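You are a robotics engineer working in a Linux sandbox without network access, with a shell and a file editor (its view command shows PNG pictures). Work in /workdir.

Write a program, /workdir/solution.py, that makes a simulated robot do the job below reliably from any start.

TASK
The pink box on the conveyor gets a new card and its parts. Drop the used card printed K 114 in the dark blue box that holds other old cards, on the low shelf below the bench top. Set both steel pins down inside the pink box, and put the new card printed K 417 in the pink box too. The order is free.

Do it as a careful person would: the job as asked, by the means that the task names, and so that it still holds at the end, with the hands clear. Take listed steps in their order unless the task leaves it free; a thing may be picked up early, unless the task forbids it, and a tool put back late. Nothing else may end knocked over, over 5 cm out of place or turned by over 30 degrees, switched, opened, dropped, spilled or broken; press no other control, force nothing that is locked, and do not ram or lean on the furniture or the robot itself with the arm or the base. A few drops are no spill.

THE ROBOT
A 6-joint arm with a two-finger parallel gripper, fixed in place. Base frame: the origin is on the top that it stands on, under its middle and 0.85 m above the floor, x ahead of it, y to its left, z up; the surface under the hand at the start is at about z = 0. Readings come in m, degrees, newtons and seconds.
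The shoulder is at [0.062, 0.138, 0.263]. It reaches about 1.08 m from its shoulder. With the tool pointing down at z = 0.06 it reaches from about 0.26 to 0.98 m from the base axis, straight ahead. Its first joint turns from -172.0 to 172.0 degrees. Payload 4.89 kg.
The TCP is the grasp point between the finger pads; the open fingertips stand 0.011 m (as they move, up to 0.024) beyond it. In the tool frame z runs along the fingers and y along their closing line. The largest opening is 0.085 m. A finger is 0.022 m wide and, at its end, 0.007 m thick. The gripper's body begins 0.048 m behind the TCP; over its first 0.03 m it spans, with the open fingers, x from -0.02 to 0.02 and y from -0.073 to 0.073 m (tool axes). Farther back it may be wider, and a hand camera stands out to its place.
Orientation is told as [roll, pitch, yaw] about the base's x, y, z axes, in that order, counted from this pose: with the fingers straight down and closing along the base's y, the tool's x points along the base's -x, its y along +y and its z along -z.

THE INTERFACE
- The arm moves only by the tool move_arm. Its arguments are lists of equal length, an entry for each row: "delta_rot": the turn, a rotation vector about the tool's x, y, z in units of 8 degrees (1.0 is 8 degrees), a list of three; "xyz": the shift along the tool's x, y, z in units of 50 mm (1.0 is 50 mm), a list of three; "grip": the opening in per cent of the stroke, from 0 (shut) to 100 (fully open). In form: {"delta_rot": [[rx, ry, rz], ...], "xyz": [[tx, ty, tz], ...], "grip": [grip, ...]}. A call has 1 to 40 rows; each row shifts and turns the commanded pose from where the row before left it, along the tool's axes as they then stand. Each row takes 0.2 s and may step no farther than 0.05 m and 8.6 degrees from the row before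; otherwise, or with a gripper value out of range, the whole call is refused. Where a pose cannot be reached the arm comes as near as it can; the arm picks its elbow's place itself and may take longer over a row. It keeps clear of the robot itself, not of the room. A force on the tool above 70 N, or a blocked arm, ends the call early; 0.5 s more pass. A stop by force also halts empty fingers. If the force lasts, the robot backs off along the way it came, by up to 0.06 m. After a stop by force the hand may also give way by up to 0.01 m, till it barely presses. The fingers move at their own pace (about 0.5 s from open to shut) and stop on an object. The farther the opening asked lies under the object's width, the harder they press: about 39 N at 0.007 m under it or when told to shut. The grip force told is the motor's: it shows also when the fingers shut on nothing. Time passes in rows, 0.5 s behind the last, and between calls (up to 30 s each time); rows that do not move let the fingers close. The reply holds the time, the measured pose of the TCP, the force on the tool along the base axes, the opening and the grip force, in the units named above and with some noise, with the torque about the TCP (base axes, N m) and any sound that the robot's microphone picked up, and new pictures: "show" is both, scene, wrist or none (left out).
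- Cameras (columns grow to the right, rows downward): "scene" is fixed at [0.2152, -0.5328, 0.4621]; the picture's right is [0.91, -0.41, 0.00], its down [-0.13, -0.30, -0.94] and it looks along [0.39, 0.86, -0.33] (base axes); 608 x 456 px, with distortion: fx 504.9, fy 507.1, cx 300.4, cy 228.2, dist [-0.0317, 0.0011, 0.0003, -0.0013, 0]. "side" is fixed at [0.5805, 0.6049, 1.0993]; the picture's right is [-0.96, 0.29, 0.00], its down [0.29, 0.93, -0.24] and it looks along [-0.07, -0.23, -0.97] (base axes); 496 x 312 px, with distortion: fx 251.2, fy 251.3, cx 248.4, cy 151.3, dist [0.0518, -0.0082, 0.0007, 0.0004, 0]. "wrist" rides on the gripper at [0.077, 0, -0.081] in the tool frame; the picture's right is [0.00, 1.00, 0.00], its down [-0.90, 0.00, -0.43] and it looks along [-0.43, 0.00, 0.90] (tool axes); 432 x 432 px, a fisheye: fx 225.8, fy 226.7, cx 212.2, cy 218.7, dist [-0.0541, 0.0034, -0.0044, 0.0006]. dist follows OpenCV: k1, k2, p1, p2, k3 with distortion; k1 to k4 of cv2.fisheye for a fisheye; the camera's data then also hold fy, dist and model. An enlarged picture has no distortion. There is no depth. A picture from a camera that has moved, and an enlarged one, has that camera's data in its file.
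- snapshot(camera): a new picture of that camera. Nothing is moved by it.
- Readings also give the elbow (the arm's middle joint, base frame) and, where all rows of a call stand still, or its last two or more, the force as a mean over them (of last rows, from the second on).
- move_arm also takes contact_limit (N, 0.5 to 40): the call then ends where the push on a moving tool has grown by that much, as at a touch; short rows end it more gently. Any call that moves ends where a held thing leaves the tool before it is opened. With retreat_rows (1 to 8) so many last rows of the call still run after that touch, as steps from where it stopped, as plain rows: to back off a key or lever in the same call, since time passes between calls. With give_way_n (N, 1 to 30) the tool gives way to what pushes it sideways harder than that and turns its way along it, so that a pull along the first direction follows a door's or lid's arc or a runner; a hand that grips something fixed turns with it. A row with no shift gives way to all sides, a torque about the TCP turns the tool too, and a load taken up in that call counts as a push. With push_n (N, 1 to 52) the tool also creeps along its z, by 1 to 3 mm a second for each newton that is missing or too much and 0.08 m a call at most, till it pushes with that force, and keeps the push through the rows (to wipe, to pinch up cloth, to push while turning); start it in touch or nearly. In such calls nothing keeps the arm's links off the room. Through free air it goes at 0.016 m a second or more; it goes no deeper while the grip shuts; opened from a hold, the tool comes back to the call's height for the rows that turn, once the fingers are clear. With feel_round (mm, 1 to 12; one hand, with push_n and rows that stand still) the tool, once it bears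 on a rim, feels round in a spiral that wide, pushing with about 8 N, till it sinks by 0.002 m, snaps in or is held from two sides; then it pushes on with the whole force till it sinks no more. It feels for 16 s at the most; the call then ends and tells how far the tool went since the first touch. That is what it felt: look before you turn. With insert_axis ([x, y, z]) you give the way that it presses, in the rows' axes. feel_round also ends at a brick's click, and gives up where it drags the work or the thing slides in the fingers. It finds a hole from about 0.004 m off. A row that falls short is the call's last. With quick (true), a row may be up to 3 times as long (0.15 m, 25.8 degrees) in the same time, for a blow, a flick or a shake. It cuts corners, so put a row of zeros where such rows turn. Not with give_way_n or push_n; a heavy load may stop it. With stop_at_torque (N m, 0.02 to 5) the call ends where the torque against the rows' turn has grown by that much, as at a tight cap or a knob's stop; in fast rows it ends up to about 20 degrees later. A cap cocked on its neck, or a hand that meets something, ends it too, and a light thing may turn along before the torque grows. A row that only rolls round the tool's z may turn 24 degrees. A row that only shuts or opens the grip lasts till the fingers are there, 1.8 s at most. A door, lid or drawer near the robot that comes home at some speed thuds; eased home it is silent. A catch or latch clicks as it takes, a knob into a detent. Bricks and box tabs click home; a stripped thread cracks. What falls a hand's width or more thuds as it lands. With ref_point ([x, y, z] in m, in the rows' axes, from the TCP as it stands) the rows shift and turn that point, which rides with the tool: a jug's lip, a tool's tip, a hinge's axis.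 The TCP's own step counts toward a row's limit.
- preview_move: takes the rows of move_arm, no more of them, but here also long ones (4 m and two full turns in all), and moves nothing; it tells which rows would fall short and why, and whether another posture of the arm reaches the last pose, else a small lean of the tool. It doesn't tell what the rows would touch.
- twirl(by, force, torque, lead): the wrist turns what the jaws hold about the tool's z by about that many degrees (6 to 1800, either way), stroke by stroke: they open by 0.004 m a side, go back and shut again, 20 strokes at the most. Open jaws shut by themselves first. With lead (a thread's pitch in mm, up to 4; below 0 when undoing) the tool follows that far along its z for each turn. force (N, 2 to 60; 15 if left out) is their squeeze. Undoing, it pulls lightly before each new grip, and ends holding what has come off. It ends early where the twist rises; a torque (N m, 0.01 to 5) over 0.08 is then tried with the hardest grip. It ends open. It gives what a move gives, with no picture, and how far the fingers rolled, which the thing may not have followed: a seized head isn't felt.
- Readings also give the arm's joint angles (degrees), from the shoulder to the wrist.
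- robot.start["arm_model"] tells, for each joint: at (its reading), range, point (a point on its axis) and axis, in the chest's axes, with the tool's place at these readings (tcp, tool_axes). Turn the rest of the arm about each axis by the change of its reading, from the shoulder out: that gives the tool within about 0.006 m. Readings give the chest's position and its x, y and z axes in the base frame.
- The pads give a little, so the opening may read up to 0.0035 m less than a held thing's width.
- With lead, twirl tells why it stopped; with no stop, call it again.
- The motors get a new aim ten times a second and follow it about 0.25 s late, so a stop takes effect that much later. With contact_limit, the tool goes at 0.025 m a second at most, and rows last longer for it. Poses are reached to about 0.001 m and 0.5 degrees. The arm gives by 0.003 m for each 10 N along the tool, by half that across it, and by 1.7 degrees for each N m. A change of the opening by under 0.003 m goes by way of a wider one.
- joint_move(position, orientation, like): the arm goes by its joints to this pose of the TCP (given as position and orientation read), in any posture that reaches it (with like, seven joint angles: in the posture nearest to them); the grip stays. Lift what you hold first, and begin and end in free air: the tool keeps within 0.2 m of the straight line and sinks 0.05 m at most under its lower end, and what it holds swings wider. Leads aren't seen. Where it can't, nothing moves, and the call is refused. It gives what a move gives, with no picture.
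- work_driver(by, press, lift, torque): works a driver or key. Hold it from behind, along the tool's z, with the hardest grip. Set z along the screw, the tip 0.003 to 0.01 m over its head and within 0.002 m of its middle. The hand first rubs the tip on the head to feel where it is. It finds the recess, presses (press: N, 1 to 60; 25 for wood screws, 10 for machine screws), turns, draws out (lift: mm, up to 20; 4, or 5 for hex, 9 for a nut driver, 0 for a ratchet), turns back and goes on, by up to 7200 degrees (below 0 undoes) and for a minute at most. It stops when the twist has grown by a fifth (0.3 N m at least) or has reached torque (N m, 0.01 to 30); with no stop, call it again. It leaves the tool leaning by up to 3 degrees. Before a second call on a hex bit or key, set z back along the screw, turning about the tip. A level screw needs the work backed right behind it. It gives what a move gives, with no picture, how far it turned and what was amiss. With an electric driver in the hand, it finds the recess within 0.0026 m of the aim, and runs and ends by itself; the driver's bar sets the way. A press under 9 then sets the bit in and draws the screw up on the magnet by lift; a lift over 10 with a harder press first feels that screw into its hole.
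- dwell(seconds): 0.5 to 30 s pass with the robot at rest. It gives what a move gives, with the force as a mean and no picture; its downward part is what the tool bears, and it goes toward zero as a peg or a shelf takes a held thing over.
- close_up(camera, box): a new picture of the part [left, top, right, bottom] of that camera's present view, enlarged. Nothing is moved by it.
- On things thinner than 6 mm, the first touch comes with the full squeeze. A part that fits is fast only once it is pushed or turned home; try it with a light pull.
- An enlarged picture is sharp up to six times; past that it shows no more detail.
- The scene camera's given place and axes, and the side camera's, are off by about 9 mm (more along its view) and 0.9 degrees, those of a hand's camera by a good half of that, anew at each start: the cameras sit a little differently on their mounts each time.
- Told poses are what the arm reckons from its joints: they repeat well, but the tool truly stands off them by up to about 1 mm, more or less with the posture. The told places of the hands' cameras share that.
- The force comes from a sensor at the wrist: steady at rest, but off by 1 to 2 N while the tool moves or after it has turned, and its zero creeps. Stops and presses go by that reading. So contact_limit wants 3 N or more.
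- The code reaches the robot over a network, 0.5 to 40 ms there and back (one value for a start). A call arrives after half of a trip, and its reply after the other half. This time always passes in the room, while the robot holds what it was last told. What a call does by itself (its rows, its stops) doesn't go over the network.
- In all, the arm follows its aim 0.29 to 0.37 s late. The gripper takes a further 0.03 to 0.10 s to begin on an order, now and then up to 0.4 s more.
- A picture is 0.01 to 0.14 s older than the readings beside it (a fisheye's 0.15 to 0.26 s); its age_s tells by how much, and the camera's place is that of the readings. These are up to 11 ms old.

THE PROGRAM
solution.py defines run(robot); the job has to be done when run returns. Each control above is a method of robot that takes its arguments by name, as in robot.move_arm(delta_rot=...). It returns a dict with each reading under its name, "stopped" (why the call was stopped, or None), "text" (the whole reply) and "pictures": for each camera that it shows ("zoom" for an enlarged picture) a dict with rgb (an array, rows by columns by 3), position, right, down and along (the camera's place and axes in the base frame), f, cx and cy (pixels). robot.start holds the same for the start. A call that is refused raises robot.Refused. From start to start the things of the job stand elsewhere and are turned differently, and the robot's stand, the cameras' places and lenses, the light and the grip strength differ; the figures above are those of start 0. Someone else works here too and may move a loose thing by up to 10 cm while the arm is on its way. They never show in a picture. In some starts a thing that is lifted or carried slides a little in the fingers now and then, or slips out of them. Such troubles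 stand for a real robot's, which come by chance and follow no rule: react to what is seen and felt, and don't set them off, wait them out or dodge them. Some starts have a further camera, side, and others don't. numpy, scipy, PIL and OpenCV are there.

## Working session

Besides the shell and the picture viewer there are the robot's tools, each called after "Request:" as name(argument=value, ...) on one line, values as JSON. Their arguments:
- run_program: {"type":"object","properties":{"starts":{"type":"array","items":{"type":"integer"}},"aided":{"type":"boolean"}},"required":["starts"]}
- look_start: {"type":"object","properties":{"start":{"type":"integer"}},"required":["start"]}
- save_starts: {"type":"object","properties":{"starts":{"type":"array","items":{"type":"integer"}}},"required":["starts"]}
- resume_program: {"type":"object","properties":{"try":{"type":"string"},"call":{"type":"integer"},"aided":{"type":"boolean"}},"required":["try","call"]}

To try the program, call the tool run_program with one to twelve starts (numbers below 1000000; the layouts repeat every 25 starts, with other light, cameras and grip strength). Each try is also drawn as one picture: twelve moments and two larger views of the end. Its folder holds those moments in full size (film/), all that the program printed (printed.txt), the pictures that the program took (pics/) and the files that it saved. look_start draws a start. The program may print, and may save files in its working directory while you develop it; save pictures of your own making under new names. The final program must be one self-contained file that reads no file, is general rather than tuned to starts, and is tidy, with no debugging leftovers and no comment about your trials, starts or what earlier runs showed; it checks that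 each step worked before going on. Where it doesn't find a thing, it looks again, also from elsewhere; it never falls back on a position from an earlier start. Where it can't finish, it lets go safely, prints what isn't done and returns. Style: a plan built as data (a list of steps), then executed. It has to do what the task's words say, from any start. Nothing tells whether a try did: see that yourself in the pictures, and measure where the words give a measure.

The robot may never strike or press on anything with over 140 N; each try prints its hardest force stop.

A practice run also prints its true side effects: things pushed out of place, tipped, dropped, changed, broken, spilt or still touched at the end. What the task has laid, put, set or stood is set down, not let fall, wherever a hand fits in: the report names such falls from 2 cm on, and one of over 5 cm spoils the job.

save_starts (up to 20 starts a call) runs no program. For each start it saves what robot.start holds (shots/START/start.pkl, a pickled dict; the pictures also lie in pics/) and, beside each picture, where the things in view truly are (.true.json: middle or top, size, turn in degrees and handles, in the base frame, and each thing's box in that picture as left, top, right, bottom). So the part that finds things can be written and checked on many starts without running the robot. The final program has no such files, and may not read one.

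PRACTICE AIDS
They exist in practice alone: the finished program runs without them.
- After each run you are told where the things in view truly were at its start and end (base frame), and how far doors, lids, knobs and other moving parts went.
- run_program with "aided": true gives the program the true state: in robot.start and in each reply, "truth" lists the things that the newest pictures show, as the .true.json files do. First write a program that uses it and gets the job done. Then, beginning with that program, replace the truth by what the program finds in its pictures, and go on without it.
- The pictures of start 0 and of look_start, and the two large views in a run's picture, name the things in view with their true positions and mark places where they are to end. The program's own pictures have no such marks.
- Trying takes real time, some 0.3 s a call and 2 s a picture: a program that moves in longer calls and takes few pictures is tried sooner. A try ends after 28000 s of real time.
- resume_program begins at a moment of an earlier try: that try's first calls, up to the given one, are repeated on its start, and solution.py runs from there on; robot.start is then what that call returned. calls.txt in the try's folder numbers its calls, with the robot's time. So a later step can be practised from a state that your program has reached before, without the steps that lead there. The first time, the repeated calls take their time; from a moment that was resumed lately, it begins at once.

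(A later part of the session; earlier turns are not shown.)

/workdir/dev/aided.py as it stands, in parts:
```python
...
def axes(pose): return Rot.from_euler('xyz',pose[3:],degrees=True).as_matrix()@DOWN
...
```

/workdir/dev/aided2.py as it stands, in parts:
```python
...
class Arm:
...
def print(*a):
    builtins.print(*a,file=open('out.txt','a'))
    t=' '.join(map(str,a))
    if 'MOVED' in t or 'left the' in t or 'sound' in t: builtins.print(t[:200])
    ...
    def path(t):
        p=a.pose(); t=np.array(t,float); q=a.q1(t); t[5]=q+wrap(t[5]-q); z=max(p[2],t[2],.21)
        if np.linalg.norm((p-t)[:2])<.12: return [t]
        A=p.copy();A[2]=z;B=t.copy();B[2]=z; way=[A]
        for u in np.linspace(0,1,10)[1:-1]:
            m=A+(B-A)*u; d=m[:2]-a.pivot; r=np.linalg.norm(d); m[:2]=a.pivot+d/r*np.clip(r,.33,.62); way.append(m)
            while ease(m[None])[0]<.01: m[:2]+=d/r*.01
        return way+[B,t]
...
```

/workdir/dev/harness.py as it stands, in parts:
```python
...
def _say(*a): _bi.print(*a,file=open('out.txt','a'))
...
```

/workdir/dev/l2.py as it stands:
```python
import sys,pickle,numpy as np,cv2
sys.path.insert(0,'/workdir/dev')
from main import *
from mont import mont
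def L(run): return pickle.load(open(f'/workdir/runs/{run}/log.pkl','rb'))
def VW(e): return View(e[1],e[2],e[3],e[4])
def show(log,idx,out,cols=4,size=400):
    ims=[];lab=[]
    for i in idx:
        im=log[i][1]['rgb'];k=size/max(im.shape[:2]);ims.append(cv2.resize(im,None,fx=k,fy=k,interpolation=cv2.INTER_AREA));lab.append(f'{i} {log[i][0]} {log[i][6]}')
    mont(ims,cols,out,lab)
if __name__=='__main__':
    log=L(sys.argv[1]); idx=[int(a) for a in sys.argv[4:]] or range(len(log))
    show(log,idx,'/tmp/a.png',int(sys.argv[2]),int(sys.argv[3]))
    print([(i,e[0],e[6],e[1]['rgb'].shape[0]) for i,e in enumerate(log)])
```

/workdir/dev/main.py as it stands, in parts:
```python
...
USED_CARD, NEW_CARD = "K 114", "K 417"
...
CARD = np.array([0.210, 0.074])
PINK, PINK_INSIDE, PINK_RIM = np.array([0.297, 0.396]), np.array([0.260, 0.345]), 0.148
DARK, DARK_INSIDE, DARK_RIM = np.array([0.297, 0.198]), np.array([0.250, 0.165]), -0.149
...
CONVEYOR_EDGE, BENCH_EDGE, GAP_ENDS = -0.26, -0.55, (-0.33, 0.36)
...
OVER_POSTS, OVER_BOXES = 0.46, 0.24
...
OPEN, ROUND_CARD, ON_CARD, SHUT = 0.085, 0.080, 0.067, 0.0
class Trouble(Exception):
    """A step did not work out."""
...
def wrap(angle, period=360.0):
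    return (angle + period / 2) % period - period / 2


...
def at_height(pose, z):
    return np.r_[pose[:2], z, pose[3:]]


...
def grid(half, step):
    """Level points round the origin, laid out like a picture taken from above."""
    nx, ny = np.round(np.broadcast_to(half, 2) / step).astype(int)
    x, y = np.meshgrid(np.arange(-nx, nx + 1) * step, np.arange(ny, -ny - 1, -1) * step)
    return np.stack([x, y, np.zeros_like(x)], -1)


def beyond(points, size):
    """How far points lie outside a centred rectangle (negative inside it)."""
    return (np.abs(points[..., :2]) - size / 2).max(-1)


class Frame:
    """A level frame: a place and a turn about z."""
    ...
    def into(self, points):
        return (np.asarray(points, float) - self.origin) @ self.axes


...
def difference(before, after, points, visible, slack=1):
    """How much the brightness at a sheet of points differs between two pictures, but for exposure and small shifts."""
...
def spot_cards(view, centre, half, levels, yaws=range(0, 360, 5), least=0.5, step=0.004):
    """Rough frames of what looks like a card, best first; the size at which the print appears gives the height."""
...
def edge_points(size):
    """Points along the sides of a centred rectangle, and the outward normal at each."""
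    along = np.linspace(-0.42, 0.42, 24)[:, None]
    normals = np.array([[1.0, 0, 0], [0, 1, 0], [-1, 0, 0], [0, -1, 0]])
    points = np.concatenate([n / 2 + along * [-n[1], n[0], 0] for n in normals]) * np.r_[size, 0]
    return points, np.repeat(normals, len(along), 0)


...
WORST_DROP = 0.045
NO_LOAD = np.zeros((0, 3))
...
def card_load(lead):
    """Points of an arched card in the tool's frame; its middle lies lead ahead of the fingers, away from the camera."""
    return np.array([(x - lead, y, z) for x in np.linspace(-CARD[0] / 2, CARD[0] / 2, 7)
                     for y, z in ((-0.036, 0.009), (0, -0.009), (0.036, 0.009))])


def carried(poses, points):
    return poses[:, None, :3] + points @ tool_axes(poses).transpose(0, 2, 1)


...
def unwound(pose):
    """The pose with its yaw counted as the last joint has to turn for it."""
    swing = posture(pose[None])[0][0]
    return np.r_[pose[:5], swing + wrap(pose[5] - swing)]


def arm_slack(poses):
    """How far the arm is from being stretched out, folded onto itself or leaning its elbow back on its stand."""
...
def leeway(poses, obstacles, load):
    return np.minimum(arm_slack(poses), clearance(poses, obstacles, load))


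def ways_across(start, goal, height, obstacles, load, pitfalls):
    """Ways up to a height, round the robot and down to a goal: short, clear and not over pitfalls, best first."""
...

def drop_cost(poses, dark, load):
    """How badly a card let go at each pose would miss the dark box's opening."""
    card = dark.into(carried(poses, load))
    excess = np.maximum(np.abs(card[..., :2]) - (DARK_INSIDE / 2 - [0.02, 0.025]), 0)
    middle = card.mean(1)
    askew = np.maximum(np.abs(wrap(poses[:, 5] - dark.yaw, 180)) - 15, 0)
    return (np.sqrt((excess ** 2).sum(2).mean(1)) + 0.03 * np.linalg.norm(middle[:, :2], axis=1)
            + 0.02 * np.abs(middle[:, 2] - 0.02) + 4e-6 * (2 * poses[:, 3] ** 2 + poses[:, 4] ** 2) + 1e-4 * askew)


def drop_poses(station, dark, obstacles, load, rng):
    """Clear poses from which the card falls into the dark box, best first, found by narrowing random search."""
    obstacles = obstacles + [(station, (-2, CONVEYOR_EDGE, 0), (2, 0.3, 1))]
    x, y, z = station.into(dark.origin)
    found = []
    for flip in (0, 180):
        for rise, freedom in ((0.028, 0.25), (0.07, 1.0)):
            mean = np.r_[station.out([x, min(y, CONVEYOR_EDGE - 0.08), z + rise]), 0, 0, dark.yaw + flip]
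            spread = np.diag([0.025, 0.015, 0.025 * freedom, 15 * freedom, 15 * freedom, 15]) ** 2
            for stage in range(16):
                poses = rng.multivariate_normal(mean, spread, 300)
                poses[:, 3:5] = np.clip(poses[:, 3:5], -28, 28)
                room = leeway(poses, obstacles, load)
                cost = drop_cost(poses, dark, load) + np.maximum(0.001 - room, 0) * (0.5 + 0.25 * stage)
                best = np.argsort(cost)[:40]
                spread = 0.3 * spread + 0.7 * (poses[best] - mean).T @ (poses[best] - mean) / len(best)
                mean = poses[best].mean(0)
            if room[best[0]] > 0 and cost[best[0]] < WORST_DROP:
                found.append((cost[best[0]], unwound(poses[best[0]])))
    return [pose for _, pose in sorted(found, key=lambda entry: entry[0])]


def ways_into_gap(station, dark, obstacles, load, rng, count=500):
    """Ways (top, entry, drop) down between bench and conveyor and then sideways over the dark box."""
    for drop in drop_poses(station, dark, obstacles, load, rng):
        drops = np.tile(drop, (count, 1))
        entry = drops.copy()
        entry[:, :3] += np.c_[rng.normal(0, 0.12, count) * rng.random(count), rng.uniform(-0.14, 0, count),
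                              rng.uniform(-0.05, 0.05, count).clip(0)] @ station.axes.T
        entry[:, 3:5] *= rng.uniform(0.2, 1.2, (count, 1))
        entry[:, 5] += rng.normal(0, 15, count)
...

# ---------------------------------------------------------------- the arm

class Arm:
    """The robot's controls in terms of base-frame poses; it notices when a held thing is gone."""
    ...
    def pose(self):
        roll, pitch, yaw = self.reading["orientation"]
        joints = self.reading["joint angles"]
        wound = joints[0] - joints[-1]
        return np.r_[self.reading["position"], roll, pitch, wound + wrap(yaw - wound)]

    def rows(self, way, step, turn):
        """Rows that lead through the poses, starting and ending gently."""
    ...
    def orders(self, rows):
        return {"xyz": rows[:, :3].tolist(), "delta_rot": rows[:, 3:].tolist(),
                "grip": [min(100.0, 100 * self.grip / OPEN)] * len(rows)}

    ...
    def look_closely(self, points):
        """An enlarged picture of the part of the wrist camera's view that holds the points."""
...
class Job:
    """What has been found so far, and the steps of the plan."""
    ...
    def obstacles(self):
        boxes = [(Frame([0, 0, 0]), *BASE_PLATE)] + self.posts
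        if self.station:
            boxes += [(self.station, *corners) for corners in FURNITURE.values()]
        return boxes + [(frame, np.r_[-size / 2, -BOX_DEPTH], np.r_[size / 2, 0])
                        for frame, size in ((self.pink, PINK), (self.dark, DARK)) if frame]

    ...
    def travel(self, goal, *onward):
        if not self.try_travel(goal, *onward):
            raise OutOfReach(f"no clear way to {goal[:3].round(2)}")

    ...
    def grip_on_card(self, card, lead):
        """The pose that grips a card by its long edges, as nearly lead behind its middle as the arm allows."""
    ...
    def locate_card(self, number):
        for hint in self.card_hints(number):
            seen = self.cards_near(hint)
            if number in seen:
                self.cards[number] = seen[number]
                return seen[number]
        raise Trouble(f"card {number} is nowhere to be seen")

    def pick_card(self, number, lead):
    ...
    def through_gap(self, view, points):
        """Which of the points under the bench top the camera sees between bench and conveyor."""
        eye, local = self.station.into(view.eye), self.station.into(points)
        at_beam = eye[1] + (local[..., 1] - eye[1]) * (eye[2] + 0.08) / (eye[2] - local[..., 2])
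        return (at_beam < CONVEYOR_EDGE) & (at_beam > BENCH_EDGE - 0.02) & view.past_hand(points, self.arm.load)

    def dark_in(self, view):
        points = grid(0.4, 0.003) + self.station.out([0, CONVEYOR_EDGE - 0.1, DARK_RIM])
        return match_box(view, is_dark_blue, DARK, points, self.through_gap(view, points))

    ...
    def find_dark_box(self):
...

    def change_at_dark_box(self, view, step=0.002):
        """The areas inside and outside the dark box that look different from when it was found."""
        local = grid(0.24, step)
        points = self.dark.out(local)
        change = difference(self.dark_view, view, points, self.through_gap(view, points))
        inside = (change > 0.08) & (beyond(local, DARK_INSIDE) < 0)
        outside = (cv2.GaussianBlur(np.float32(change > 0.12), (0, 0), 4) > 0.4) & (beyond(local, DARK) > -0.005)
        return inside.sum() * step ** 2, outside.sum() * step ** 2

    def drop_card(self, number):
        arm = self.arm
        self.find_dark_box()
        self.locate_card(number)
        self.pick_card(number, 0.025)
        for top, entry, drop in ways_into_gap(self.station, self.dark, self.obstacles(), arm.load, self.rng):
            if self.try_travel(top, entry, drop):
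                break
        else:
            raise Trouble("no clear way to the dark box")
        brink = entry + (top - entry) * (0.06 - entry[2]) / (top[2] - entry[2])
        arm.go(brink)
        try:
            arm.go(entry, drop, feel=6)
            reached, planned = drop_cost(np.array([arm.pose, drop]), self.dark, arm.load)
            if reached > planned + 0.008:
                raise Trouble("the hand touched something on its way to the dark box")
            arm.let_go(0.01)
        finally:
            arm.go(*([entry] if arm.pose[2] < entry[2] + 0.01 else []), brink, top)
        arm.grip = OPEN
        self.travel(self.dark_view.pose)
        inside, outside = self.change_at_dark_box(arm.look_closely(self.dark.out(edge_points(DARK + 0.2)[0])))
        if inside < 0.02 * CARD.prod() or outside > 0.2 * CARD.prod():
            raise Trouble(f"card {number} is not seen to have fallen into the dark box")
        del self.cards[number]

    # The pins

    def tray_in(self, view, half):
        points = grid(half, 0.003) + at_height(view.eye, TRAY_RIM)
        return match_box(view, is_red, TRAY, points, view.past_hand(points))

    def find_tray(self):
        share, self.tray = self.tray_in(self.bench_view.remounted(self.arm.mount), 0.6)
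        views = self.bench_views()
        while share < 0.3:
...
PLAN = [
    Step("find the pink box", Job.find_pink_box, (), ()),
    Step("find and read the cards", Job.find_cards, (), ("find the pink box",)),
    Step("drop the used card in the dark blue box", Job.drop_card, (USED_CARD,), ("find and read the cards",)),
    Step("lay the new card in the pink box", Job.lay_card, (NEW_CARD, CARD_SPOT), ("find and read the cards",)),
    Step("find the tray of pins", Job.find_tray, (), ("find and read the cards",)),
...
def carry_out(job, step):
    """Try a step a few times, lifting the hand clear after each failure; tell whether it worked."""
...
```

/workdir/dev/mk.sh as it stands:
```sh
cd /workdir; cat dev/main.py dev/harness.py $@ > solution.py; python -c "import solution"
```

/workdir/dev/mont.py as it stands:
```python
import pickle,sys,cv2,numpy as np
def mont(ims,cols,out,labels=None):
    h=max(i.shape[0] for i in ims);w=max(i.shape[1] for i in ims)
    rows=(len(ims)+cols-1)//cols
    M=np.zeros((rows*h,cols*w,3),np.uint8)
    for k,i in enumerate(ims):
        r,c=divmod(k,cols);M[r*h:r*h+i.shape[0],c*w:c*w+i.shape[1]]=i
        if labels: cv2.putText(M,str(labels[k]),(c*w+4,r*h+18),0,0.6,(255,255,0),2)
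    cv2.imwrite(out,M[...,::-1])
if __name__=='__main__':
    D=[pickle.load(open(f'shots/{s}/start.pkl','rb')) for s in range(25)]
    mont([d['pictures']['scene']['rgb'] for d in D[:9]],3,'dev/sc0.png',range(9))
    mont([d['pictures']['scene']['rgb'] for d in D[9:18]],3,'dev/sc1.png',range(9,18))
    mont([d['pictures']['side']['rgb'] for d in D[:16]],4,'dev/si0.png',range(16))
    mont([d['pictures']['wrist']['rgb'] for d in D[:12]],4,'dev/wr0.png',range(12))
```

```bash
cd /workdir && cat > dev/x6.py <<'E'

def _run(robot):
    job=Job(robot); arm=job.arm; _J[:]=[job]
    for s in PLAN[:2]: carry_out(job,s)
    job.find_dark_box(); job.locate_card(USED_CARD); job.pick_card(USED_CARD,0.025)
    np.set_printoptions(suppress=True,linewidth=200)
    _say('state',job.station.origin.tolist(),job.station.yaw,job.dark.origin.tolist(),job.dark.yaw,arm.pose.tolist())
    for top,entry,drop in ways_into_gap(job.station,job.dark,job.obstacles(),arm.load,job.rng):
        P=np.array([top,entry,drop]); _say(P.round(3).tolist(),arm_slack(P).round(3),drop_cost(P[2:],job.dark,arm.load).round(4))
        for way in ways_across(arm.pose,top,OVER_BOXES,job.obstacles(),arm.load,[])[:1]:
            w=[*way,entry,drop]; c=max(1.0,len(arm.rows(w,0.04,10))/36); rows=arm.rows(w,0.04*c,10*c)
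            _say('   rows',len(rows),len(arm.rows(way,0.04*c,10*c)),robot._r.preview_move(**arm.orders(rows))['text'][:260])
E
sh dev/mk.sh dev/x6.py
```

```text
(no output)
```

Request:
run_program(starts=[224], aided=true)

```text
start 224: the program ran to its end; ended at 64 s after 42 calls; force stops 0; side effects: old card is still touched; picture: runs/030_start224/film.png
truly, at the start (base frame, m): used card middle [0.245, -0.47, 0.125], turned -90.0 degrees; small plastic box middle [0.376, -0.025, -0.223], turned -92.0 degrees; steel pin middle [0.146, -0.668, 0.027], turned -43.0 degrees; plastic box middle [0.7, 0.0, 0.074], turned -90.0 degrees; steel pin middle [0.143, -0.718, 0.027], turned -38.0 degrees; box card middle [0.33, -0.47, 0.125], turned -90.0 degrees; parts bin middle [0.275, -0.461, 0.063], turned -90.0 degrees
truly, at the end (base frame, m): used card middle [0.247, -0.471, 0.179], turned -90.0 degrees; small plastic box middle [0.376, -0.025, -0.223], turned -92.0 degrees; steel pin middle [0.146, -0.668, 0.027], turned -43.0 degrees; plastic box middle [0.7, 0.0, 0.074], turned -90.0 degrees; steel pin middle [0.143, -0.718, 0.027], turned -38.0 degrees; box card middle [0.331, -0.47, 0.125], turned -90.0 degrees; parts bin middle [0.275, -0.461, 0.063], turned -90.0 degrees; parts tray middle [0.172, -0.72, 0.018], turned -90.0 degrees; ink pad middle [0.337, -0.808, 0.006], turned -90.0 degrees
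truly, parts that move: right card clip turns from 0 (shut) to 12 (open) degrees: -0 at the start, -0 to -0 on the way, -0 at the end; conveyor roller turns from 0 (shut) to 360 (open) degrees: 0 at the start, 0 to 0 on the way, 0 at the end; conveyor roller turns from 0 (shut) to 360 (open) degrees: 0 at the start, 0 to 0 on the way, 0 at the end; conveyor roller turns from 0 (shut) to 360 (open) degrees: 0 at the start, 0 to 0 on the way, 0 at the end; conveyor roller turns from 0 (shut) to 360 (open) degrees: 0 at the start, 0 to 0 on the way, 0 at the end; conveyor roller turns from 0 (shut) to 360 (open) degrees: 0 at the start, 0 to 0 on the way, 0 at the end; conveyor roller turns from 0 (shut) to 360 (open) degrees: 0 at the start, 0 to 0 on the way, 0 at the end
```

```bash
cd /workdir && sed -n '/^state/,$p' runs/030_start224/out.txt | cut -c1-330; for d in runs/02[018]_* runs/01[1-7]_*; do grep -h drop_poses $d/out.txt 2>/dev/null| sed -E "s/.*drop_poses \[\(([0-9.]+),.*/$(( ${d##*start} % 25 )) \1 p$(grep -c preview $d/out.txt)/"; done | sort -n | awk '{a[$1]=a[$1]" "$2"/"$3} END{for(k=0;k<25;k++) print k,a[k]}'
```

```text
state [0.7022940094366216, 0.0005881530226183629, 0.0] -90.14987105041408 [0.37829524101624556, -0.028470180469280616, -0.14899999999999997] 178.0 [0.2469, -0.4459, 0.1797, 0.1, 0.3, -90.10000000000001]
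  36 drop_poses [(0.0004, [0.029, -0.349, -0.118], [-0.0, 7.0, -2.0]), (0.0004, [0.029, -0.349, -0.118], [0.0, 7.0, -2.0])] 1.3s
[[0.29, -0.138, 0.24, -7.017, 14.49, -122.076], [0.307, -0.134, -0.058, -9.171, 18.937, -122.076], [0.354, -0.016, -0.06, -13.559, 28.0, -138.436]] [0.119 0.037 0.001] [0.0214]
   rows 23 12 would fall short: row 22, 23 (row 22: the arm would meet the robot's body; short by 0.006 m and 1.0 degrees; no clear posture reaches the last pose from here; it does with the tool turned by [10.0, 9.0, 7.0] degrees about the base axes)
[[0.28, -0.113, 0.24, -9.489, 19.596, -113.599], [0.272, -0.117, -0.06, -12.518, 25.849, -113.599], [0.354, -0.016, -0.06, -13.559, 28.0, -138.436]] [0.123 0.038 0.001] [0.0214]
   rows 23 12 would fall short: row 22, 23 (row 22: the arm would meet the robot's body; short by 0.009 m and 2.0 degrees; no clear posture reaches the last pose from here; it does with the tool turned by [10.0, 9.0, 7.0] degrees about the base axes)
[[0.322, -0.157, 0.24, -1.371, 2.832, -122.198], [0.317, -0.152, -0.06, -14.324, 29.578, -122.198], [0.354, -0.016, -0.06, -13.559, 28.0, -138.436]] [0.114 0.099 0.001] [0.0214]
   rows 23 11 would fall short: row 23 (row 23: the arm would meet the robot's body; short by 0.013 m and 2.0 degrees; no clear posture reaches the last pose from here; it does with the tool turned by [10.0, 9.0, 7.0] degrees about the base axes)
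[[0.317, -0.065, 0.24, 0.01, -13.146, 135.892], [0.315, -0.056, -0.065, 0.012, -15.409, 135.892], [0.349, -0.048, -0.112, 0.011, -13.768, 126.814]] [0.127 0.03  0.07 ] [0.024]
   rows 36 27 would fall short: row 26, 27, 28, 29, 30, 31, 32, 33 (row 26: joint 6 at its end (1 is at the shoulder); short by 0.005 m and 6.0 degrees; another posture of the arm reaches the last pose)
[[0.337, -0.031, 0.24, 0.001, -1.873, 127.966], [0.337, -0.046, -0.062, 0.011, -14.72, 127.966], [0.349, -0.048, -0.112, 0.011, -13.768, 126.814]] [0.095 0.041 0.07 ] [0.024]
   rows 35 26 every row is in reach
[[0.363, -0.039, 0.24, 0.001, -0.861, 130.347], [0.329, -0.051, -0.076, 0.01, -12.622, 130.347], [0.349, -0.048, -0.112, 0.011, -13.768, 126.814]] [0.11  0.034 0.07 ] [0.024]
   rows 35 26 every row is in reach
0  0.0022/p0
1  0.0038/p0
2  0.0033/p0
3  0.0004/p0
4  0.0013/p0
5  0.0037/p0
6  0.0202/p0 0.0207/p0 0.0208/p0
7  0.0101/p0 0.0115/p0 0.0122/p0
8  0.0114/p0 0.0127/p0
9  0.0225/p0 0.0229/p0 0.0233/p0
10  0.0001/p0 0.0001/p0 0.0001/p0
11  0.0001/p0
12  0.0001/p0
13  0.0001/p0
14  0.0077/p0
15  0.0006/p0
16  0.0004/p0
17  0.0017/p0 0.0028/p0
18  0.0012/p0 0.0012/p0
19  0.0006/p0 0.0006/p0
20  0.0001/p0 0.0001/p0
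21  0.0002/p0 0.0002/p3
22  0.0001/p0 0.0001/p0
23  0.0005/p0 0.0006/p0
24  0.0004/p0 0.0004/p9grep: runs/021_start200/out.txt: No such file or directory
grep: runs/021_start201/out.txt: No such file or directory
grep: runs/021_start202/out.txt: No such file or directory
grep: runs/021_start203/out.txt: No such file or directory
grep: runs/021_start204/out.txt: No such file or directory
grep: runs/021_start205/out.txt: No such file or directory
grep: runs/021_start208/out.txt: No such file or directory
grep: runs/021_start213/out.txt: No such file or directory
grep: runs/021_start215/out.txt: No such file or directory
grep: runs/021_start216/out.txt: No such file or directory
grep: runs/012_start100/out.txt: No such file or directory
grep: runs/012_start101/out.txt: No such file or directory
grep: runs/012_start104/out.txt: No such file or directory
grep: runs/012_start108/out.txt: No such file or directory
grep: runs/012_start114/out.txt: No such file or directory
grep: runs/012_start121/out.txt: No such file or directory
```

```bash
cd /workdir && cat > dev/lay.py <<'E'
import sys,glob,pickle,json,os; sys.path.insert(0,'/workdir/dev')
import numpy as np
out={}
for d in sorted(glob.glob('runs/01[0-9]_*')+glob.glob('runs/020_*')):
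    k=int(d.split('start')[1])%25
    if k in out or not os.path.exists(d+'/log.pkl'): continue
    log=pickle.load(open(d+'/log.pkl','rb'))
    T={}
    for e in log[:10]:
        for n,v in e[5].items(): T.setdefault(n,v)
    if not all(n in T for n in('plastic box','small plastic box')): continue
    out[k]={n:(T[n][0]['centre'],T[n][0]['yaw']) for n in('plastic box','small plastic box')}
print(len(out),sorted(set(range(25))-set(out)))
json.dump(out,open('dev/lay.json','w'))
E
python dev/lay.py; nproc
cat > dev/mc.py <<'E'
import os; os.environ['OMP_NUM_THREADS']='1'; os.environ['OPENBLAS_NUM_THREADS']='1'
import sys,json,time; sys.path.insert(0,'/workdir/dev')
from main import *
import main
from multiprocessing import Pool
LAY={int(k):v for k,v in json.load(open('/workdir/dev/lay.json')).items()}
def scene(k,seed,noise=1):
    r=np.random.default_rng(seed*100+k); (p,py),(d,dy)=LAY[k]['plastic box'],LAY[k]['small plastic box']
    job=Job.__new__(Job); p=np.array(p)+r.normal(0,0.0025,3)*noise; py=py+r.normal(0,0.5)*noise
    job.station=Frame(at_height(p,0),py); job.pink=Frame(at_height(p,PINK_RIM),py)
    job.dark=Frame(at_height(np.array(d)+r.normal(0,0.003,3)*noise,DARK_RIM),(dy+90+r.normal(0,1)*noise)%180)
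    job.posts=[(job.station,np.array([0.665,-0.34,0]),np.array([0.77,-0.26,0.39]))]
    card=Frame(job.station.out([0.47,-0.455,0.125]),py); pose,lead=job.grip_on_card(card,0.025)
    return job,card_load(lead),at_height(pose,0.18),r
def one(a):
    job,load,start,r=scene(*a); t=time.time()
    for top,entry,drop in ways_into_gap(job.station,job.dark,job.obstacles(),load,r):
        if ways_across(start,top,OVER_BOXES,job.obstacles(),load,[]):
            c=job.dark.into(carried(drop[None],load))[0]
            return a[0],float(drop_cost(drop[None],job.dark,load)[0]),round(wrap(drop[5]-job.dark.yaw,180)),round(1e3*beyond(c[:3],DARK_INSIDE).max()),round(1e3*beyond(c[-3:],DARK_INSIDE).max()),time.time()-t
    return a[0],9,0,0,0,0
if __name__=='__main__':
    n=int(sys.argv[1]); ks=[int(a) for a in sys.argv[2:]] or sorted(LAY)
    R=Pool().map(one,[(k,s) for k in ks for s in range(n)])
    for k in ks:
        r=sorted([x[1:] for x in R if x[0]==k]); print(k,' '.join('%.0f/%d/%d,%d'%(x[0]*1e3,*x[1:4]) for x in (r[0],r[len(r)//2],*r[-3:])),'t%.1f'%max(x[4] for x in r))
E
time python dev/mc.py 12
```

```text
2Traceback (most recent call last):
  File "/workdir/dev/lay.py", line 10, in <module>
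    for n,v in e[5].items(): T.setdefault(n,v)
               ~^^^
IndexError: tuple index out of range
Traceback (most recent call last):
  File "/workdir/dev/mc.py", line 6, in <module>
    LAY={int(k):v for k,v in json.load(open('/workdir/dev/lay.json')).items()}
                                       ~~~~^^^^^^^^^^^^^^^^^^^^^^^^^
FileNotFoundError: [Errno 2] No such file or directory: '/workdir/dev/lay.json'

real	0m0.485s
user	0m0.369s
sys	0m0.065s
```

```bash
cd /workdir && sed -i "s/    T={}/    T={}\n    if len(log[0])<6 or not isinstance(log[0][5],dict): continue/" dev/lay.py && python dev/lay.py && time python dev/mc.py 10
```

```text
25 []
0 1/0/-20,-20 3/1/-23,-16 3/1/-23,-15 4/1/-23,-14 5/1/-23,-11 t2.2
1 3/-1/-24,-15 6/-6/-23,-4 7/0/-24,-5 7/0/-23,-5 7/-2/-24,-4 t2.0
2 2/0/-22,-18 4/0/-24,-15 5/-1/-24,-10 6/-2/-26,-8 7/-2/-25,-5 t2.0
3 0/0/-20,-20 0/0/-20,-20 0/0/-20,-20 0/0/-20,-20 1/0/-20,-20 t2.3
4 1/0/-20,-20 1/0/-20,-20 1/0/-20,-20 1/0/-20,-20 1/0/-20,-20 t2.1
5 1/0/-20,-20 4/1/-23,-14 5/1/-22,-10 5/1/-22,-9 6/1/-21,-9 t2.1
6 17/9/-30,10 21/10/-26,14 21/8/-23,15 22/6/-19,16 25/8/-16,21 t2.0
7 7/-15/-24,2 13/19/-15,17 14/22/-10,17 14/22/-9,19 15/21/-12,21 t2.0
8 12/1/-21,-16 16/-4/-17,-5 16/4/-18,-4 17/5/-20,-2 19/5/-16,2 t2.1
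9 20/-24/-20,30 23/-32/-12,32 24/-27/-12,37 24/-25/-23,36 24/-29/-16,35 t2.2
10 0/0/-20,-20 0/0/-20,-20 0/0/-20,-20 0/0/-20,-20 0/0/-20,-20 t2.0
11 0/0/-20,-20 0/0/-20,-20 0/0/-20,-20 0/0/-20,-20 0/0/-20,-20 t2.1
12 0/0/-20,-20 0/0/-20,-20 0/0/-20,-20 0/0/-20,-20 0/0/-20,-20 t2.3
13 0/0/-20,-20 0/0/-20,-20 0/0/-20,-20 0/0/-20,-20 0/0/-20,-20 t2.2
14 4/1/-21,-18 8/15/-27,-1 10/15/-30,2 10/15/-30,1 10/15/-31,2 t2.2
15 0/0/-20,-20 1/0/-20,-20 1/0/-20,-20 1/0/-20,-20 1/0/-20,-20 t2.2
16 0/0/-20,-20 1/0/-20,-20 1/0/-20,-20 1/0/-20,-20 1/0/-20,-20 t2.1
17 1/0/-20,-20 3/0/-20,-20 3/0/-19,-19 4/0/-19,-19 6/0/-19,-19 t2.2
18 1/0/-20,-20 1/0/-20,-20 1/0/-20,-20 1/0/-20,-20 1/0/-20,-20 t2.2
19 0/0/-20,-20 1/0/-20,-20 1/0/-20,-20 1/0/-20,-20 2/0/-20,-20 t2.2
20 0/0/-20,-20 0/0/-20,-20 0/0/-20,-20 0/0/-20,-20 0/0/-20,-20 t2.1
21 0/0/-20,-20 0/0/-20,-20 0/0/-20,-20 0/0/-20,-20 0/0/-20,-20 t2.1
22 0/0/-20,-20 0/0/-20,-20 0/0/-20,-20 0/0/-20,-20 0/0/-20,-20 t2.1
23 0/0/-20,-20 0/0/-20,-20 0/0/-20,-20 1/0/-20,-20 1/0/-20,-20 t2.1
24 20/-37/17,7 22/44/9,5 22/46/9,10 23/46/10,7 23/-40/22,20 t4.1
real	4m23.211s
user	8m23.420s
sys	0m10.732s
```

```bash
cd /workdir && cp dev/main.py dev/main_v3.py && python - <<'E'
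s=open('dev/main.py').read()
a=s.index("def drop_cost("); b=s.index("# ---------------------------------------------------------------- the arm")
s=s[:a]+'''def drop_cost(poses, dark, load):
    """How badly a card let go at each pose would miss the dark box's opening, or bridge it."""
    card = dark.into(carried(poses, load))
    excess = np.maximum(np.abs(card[..., :2]) - (DARK_INSIDE / 2 - [0.02, 0.025]), 0)
    inner_end = np.min([beyond(end, DARK_INSIDE).max(1) for end in (card[:, :3], card[:, -3:])], axis=0)
    middle = card.mean(1)
    askew = np.maximum(np.abs(wrap(poses[:, 5] - dark.yaw, 180)) - 15, 0)
    return (np.sqrt((excess ** 2).sum(2).mean(1)) + 2 * np.maximum(inner_end + 0.012, 0)
            + 0.03 * np.linalg.norm(middle[:, :2], axis=1) + 0.02 * np.abs(middle[:, 2] - 0.02)
            + 4e-6 * (2 * poses[:, 3] ** 2 + poses[:, 4] ** 2) + 1e-4 * askew)


def narrow_down(assess, mean, spread, rng, stages, count):
    """Random search that closes in on the cheapest point with room; assess gives the costs and rooms of points."""
    spread = np.diag(spread) ** 2
    for stage in np.linspace(0, 1, stages):
        points = rng.multivariate_normal(mean, spread, count)
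        cost, room = assess(points)
        best = np.argsort(cost + np.maximum(0.001 - room, 0) * (0.5 + 4 * stage))[:count // 7]
        spread = 0.3 * spread + 0.7 * (points[best] - mean).T @ (points[best] - mean) / len(best)
        mean = points[best].mean(0)
    return points[best[0]], cost[best[0]], room[best[0]]


def drop_poses(station, dark, obstacles, load, rng):
    """Clear poses from which the card falls into the dark box, best first."""
    obstacles = obstacles + [(station, (-2, CONVEYOR_EDGE, 0), (2, 0.3, 1))]

    def assess(poses):
        too_steep = np.maximum(np.abs(poses[:, 3:5]) - 28, 0).sum(1)
        return drop_cost(poses, dark, load) + 0.01 * too_steep, leeway(poses, obstacles, load)

    x, y, z = station.into(dark.origin)
    found = []
    for flip, (rise, freedom) in product((0, 180), ((0.028, 0.25), (0.07, 1.0))):
        mean = np.r_[station.out([x, min(y, CONVEYOR_EDGE - 0.08), z + rise]), 0, 0, dark.yaw + flip]
        spread = [0.025, 0.015, 0.025 * freedom, 15 * freedom, 15 * freedom, 15]
        found.append(narrow_down(assess, mean, spread, rng, 16, 300))
    found.sort(key=lambda entry: entry[1])
    return [unwound(pose) for pose, cost, room in found if room > 0 and cost < WORST_DROP]


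def ways_into_gap(station, dark, obstacles, load, rng):
    """Ways (top, entry, drop) down between bench and conveyor and then sideways over the dark box."""
    def corners(offsets):
        drops = np.tile(drop, (len(offsets), 1))
        entry = drops + np.c_[offsets[:, :2] @ station.axes[:2, :2].T, offsets[:, 2].clip(0), offsets[:, 3:6]]
        top = np.c_[entry[:, :2] + offsets[:, 6:8], np.full(len(entry), OVER_BOXES),
                    entry[:, 3:5] * offsets[:, 8:].clip(0, 1), entry[:, 5]]
        return top, entry, drops

    def assess(offsets):
        top, entry, drops = corners(offsets)
        paths = np.concatenate([np.linspace(drops, entry, 9, axis=1), np.linspace(entry, top, 15, axis=1)], 1)
        room = leeway(paths.reshape(-1, 6), obstacles, load).reshape(len(offsets), -1)
        detour = np.linalg.norm(offsets * [1, 1, 1, 0.002, 0.002, 0.002, 0.3, 0.3, 0.02], axis=1)
        return 0.02 * detour - np.minimum(room, 0.02).mean(1), room.min(1)

    for drop, aside in product(drop_poses(station, dark, obstacles, load, rng), (0, 0.15, -0.15)):
        mean, spread = [aside, -0.05, 0, 0, 0, 0, 0, 0, 0.5], [0.06, 0.04, 0.02, 5, 5, 20, 0.03, 0.03, 0.3]
        offsets, _, room = narrow_down(assess, np.array(mean), spread, rng, 7, 150)
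        if room > -0.002:
            yield [corner[0] for corner in corners(offsets[None])]


'''+s[b:]
open('dev/main.py','w').write(s)
s=open('dev/mc.py').read()
s=s.replace("round(1e3*beyond(c[-3:],DARK_INSIDE).max()),time.time()-t","round(1e3*beyond(c[-3:],DARK_INSIDE).max()),time.time()-t,np.r_[1e3*(entry-drop)[:3]@job.station.axes,(entry-drop)[3:]].round().astype(int).tolist(),round(1e3*leeway(np.r_[np.linspace(drop,entry,60),np.linspace(entry,top,100)],job.obstacles(),load).min(),1)")
s=s.replace("return a[0],9,0,0,0,0","return a[0],9,0,0,0,0,0,0").replace("(r[0],r[len(r)//2],*r[-3:])),'t%.1f'%max(x[4] for x in r))","(r[0],r[-1])),'t%.1f'%max(x[4] for x in r),r[0][5],r[-1][5],min(x[6] for x in r))")
open('dev/mc.py','w').write(s)
E
time python dev/mc.py 6
```

```text
0 2/0/-21,-19 5/1/-21,-11 t2.8 [24, -88, 30, 4, 13, 44] [0, -99, 23, 5, 10, 18] 0.4
1 4/-1/-24,-11 7/-9/-20,0 t2.7 [11, -94, 23, 1, 10, -42] [26, -89, 33, 3, 15, -43] 1.0
2 2/0/-22,-18 7/-2/-25,-4 t2.7 [7, -85, 27, 3, 13, 24] [28, -90, 25, 10, 11, 51] 0.5
3 0/0/-20,-20 1/0/-20,-20 t2.8 [-12, -72, 46, 3, 14, 14] [11, -61, 42, 2, 13, 14] 1.1
4 1/0/-20,-20 1/0/-20,-20 t2.7 [-2, -56, 35, -7, 13, -2] [9, -50, 45, 1, 14, 2] 1.0
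5 1/0/-20,-20 6/1/-22,-9 t2.8 [30, -93, 33, 0, 14, 45] [-7, -104, 36, 10, 16, 38] 0.3
6 17/10/-32,7 25/11/-25,22 t2.8 [27, -66, 41, -9, 18, -26] [48, -63, 32, -13, 14, -24] 0.5
7 7/-14/-26,2 15/21/-15,20 t2.8 [-81, -80, 28, -2, 13, -33] [-153, -77, 18, 2, 9, 5] 0.8
8 15/4/-18,-7 19/6/-18,4 t2.7 [23, -65, 44, -17, 10, 10] [28, -54, 17, -14, 8, 3] 1.0
9 21/-27/-18,29 24/-27/-20,37 t2.7 [117, -90, 6, -7, 2, -15] [87, -81, 10, -6, 5, -43] 0.7
10 0/0/-20,-20 0/0/-20,-20 t2.8 [7, -40, 57, 2, 1, 0] [1, -26, 52, 1, 3, 3] 1.0
11 0/0/-20,-20 0/0/-20,-20 t2.8 [9, 1, 61, 1, 1, 1] [4, -2, 51, 0, -8, 2] 1.1
12 0/0/-20,-20 0/0/-20,-20 t2.8 [4, -64, 44, 0, 12, 1] [7, -67, 35, -1, 10, -3] 1.0
13 0/0/-20,-20 0/0/-20,-20 t2.8 [-7, -1, 55, 0, 0, -2] [-6, -3, 50, -2, 3, -6] 1.0
14 5/1/-21,-18 10/15/-31,3 t2.9 [20, -66, 31, -1, 13, -25] [24, -93, 45, 1, 20, -43] 1.0
15 0/0/-20,-20 1/0/-20,-20 t2.8 [7, -49, 48, 0, 2, 3] [-6, -46, 46, 0, 0, 4] 1.0
16 0/0/-20,-20 1/0/-20,-20 t2.8 [8, -98, 36, -1, 10, 28] [-38, -98, 34, 7, 15, 43] 1.0
17 1/0/-20,-20 6/0/-19,-19 t2.9 [-24, -53, 40, 12, 6, -1] [-42, -51, 2, 9, 12, -11] 1.0
18 1/0/-20,-20 1/0/-20,-20 t2.9 [-8, -50, 50, -15, 4, -6] [-9, -38, 33, -16, 9, 2] 1.0
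19 0/0/-20,-20 2/0/-20,-20 t2.9 [35, -69, 54, 0, 15, -19] [24, -61, 30, -14, 11, -17] 1.0
20 0/0/-20,-20 0/0/-20,-20 t2.8 [1, -28, 57, 1, 2, -7] [1, -35, 46, 0, 0, -3] 1.1
21 0/0/-20,-20 0/0/-20,-20 t2.9 [-1, -54, 52, -15, 3, -1] [-21, -34, 59, -13, 5, 1] 1.0
22 0/0/-20,-20 0/0/-20,-20 t2.9 [-2, -17, 59, 0, 4, 4] [-10, -39, 55, -4, -4, -1] 1.0
23 0/0/-20,-20 1/0/-20,-19 t2.9 [-23, -14, 51, -1, -7, 5] [-22, -11, 55, -4, -3, -8] 1.0
24 0/0/-20,-20 0/0/-20,-20 t2.9 [-16, -76, 74, 2, 20, -30] [12, -68, 70, -2, 18, -5] 1.0
real	3m29.792s
user	6m42.979s
sys	0m8.965s
```

```bash
cd /workdir && cat > /tmp/t.py <<'E'
import sys,glob,os; sys.path.insert(0,'/workdir/dev')
from l2 import *
out=[]
for d in sorted(glob.glob('runs/028_*')+glob.glob('runs/026_*')+glob.glob('runs/020_*')):
    log=L(d[5:]); b=[e for e in log if e[0]=='find_dark_box']; a=[e for e in log if e[0]=='drop_card']
    if not a: continue
    job=Job.__new__(Job); job.arm=type('A',(),{'load':NO_LOAD})
    import json; lay=json.load(open('dev/lay.json'))[str(int(d.split('start')[1])%25)]
    job.station=Frame(at_height(np.array(lay['plastic box'][0]),0),lay['plastic box'][1])
    _,job.dark=job.dark_in(VW(b[-2])); job.dark_view=VW(b[-1]); v=VW(a[0])
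    i,o=job.change_at_dark_box(v)
    n=[len(spot_cards(v,job.dark.origin,0.22,[DARK_RIM],least=l)) for l in (0.4,0.5,0.6,0.7)]
    out.append('%s %.2f %.2f %s'%(d[-3:],i/CARD.prod(),o/CARD.prod(),''.join(map(str,n))))
print(' | '.join(out))
E
python /tmp/t.py
```

```text
181 0.51 0.00 0000 | 182 0.50 0.00 0000 | 184 0.45 0.00 1000 | 185 0.32 0.00 1000 | 186 0.28 0.00 0000 | 187 0.34 0.00 0000 | 189 0.35 0.00 0000 | 192 0.36 0.00 2000 | 198 0.41 0.00 2000 | 199 0.49 0.00 2000 | 104 0.36 0.00 1000 | 128 0.32 0.00 0000 | 130 0.35 0.00 0000 | 217 0.53 0.00 1000 | 218 0.31 0.00 0000 | 219 0.31 0.00 1000 | 220 0.33 0.00 1000 | 221 0.32 0.02 1000 | 222 0.35 0.00 0000 | 223 0.19 0.00 0000 | 224 1.87 0.03 1111 | 231 0.47 0.00 0000 | 232 0.58 0.00 0000 | 234 0.42 0.00 1000 | 235 0.28 0.00 2000
```

```bash
cd /workdir && python - <<'E'
s=open('dev/main.py').read()
old=s[s.index("        arm.grip = OPEN\n        self.travel(self.dark_view.pose)"):s.index("    # The pins\n")]
s=s.replace(old,"""        del self.cards[number]
        self.check_dark_box(number)

""")
old=s[s.index("    def change_at_dark_box("):s.index("    def drop_card(")]
s=s.replace(old,'''    def check_dark_box(self, number, step=0.002):
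        """Compare the dark box with how it was found: it has to look different inside, and only there."""
        self.arm.grip = OPEN
        self.travel(self.dark_view.pose)
        view = self.arm.look_closely(self.dark.out(edge_points(DARK + 0.2)[0]))
        if spot_cards(view, self.dark.origin, 0.22, [DARK_RIM], least=0.6):
            raise Trouble(f"card {number} lies on the dark box's rim")
        local = grid(0.24, step)
        points = self.dark.out(local)
        change = difference(self.dark_view, view, points, self.through_gap(view, points))
        inside = (change > 0.08) & (beyond(local, DARK_INSIDE) < 0)
        outside = (cv2.GaussianBlur(np.float32(change > 0.12), (0, 0), 4) > 0.4) & (beyond(local, DARK) > -0.005)
        card_cells = CARD.prod() / step ** 2
        if inside.sum() < 0.02 * card_cells or outside.sum() > 0.2 * card_cells:
            raise Trouble(f"card {number} is not seen to have fallen into the dark box")

''')
s=s.replace("offsets[:, 2].clip(0), offsets[:, 3:6]]","offsets[:, 2].clip(0, 0.08), offsets[:, 3:6]]")
open('dev/main.py','w').write(s)
E
awk 'length>120' dev/main.py; python dev/mc.py 6 24; cat >> dev/harness.py <<'E'
_lg=Arm.let_go
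def _let_go(self,*a):
    j=_J[0]
    if self.pose[2]<-0.02: _say('  release',round(float(drop_cost(self.pose[None],j.dark,self.load)[0]),4),self.pose.round(3).tolist())
    return _lg(self,*a)
Arm.let_go=_let_go
E
sh dev/mk.sh
```

```text
24 0/0/-20,-20 0/0/-20,-20 t2.9 [22, -89, 80, 0, 22, -23] [8, -68, 66, -4, 17, -7] 1.0
```

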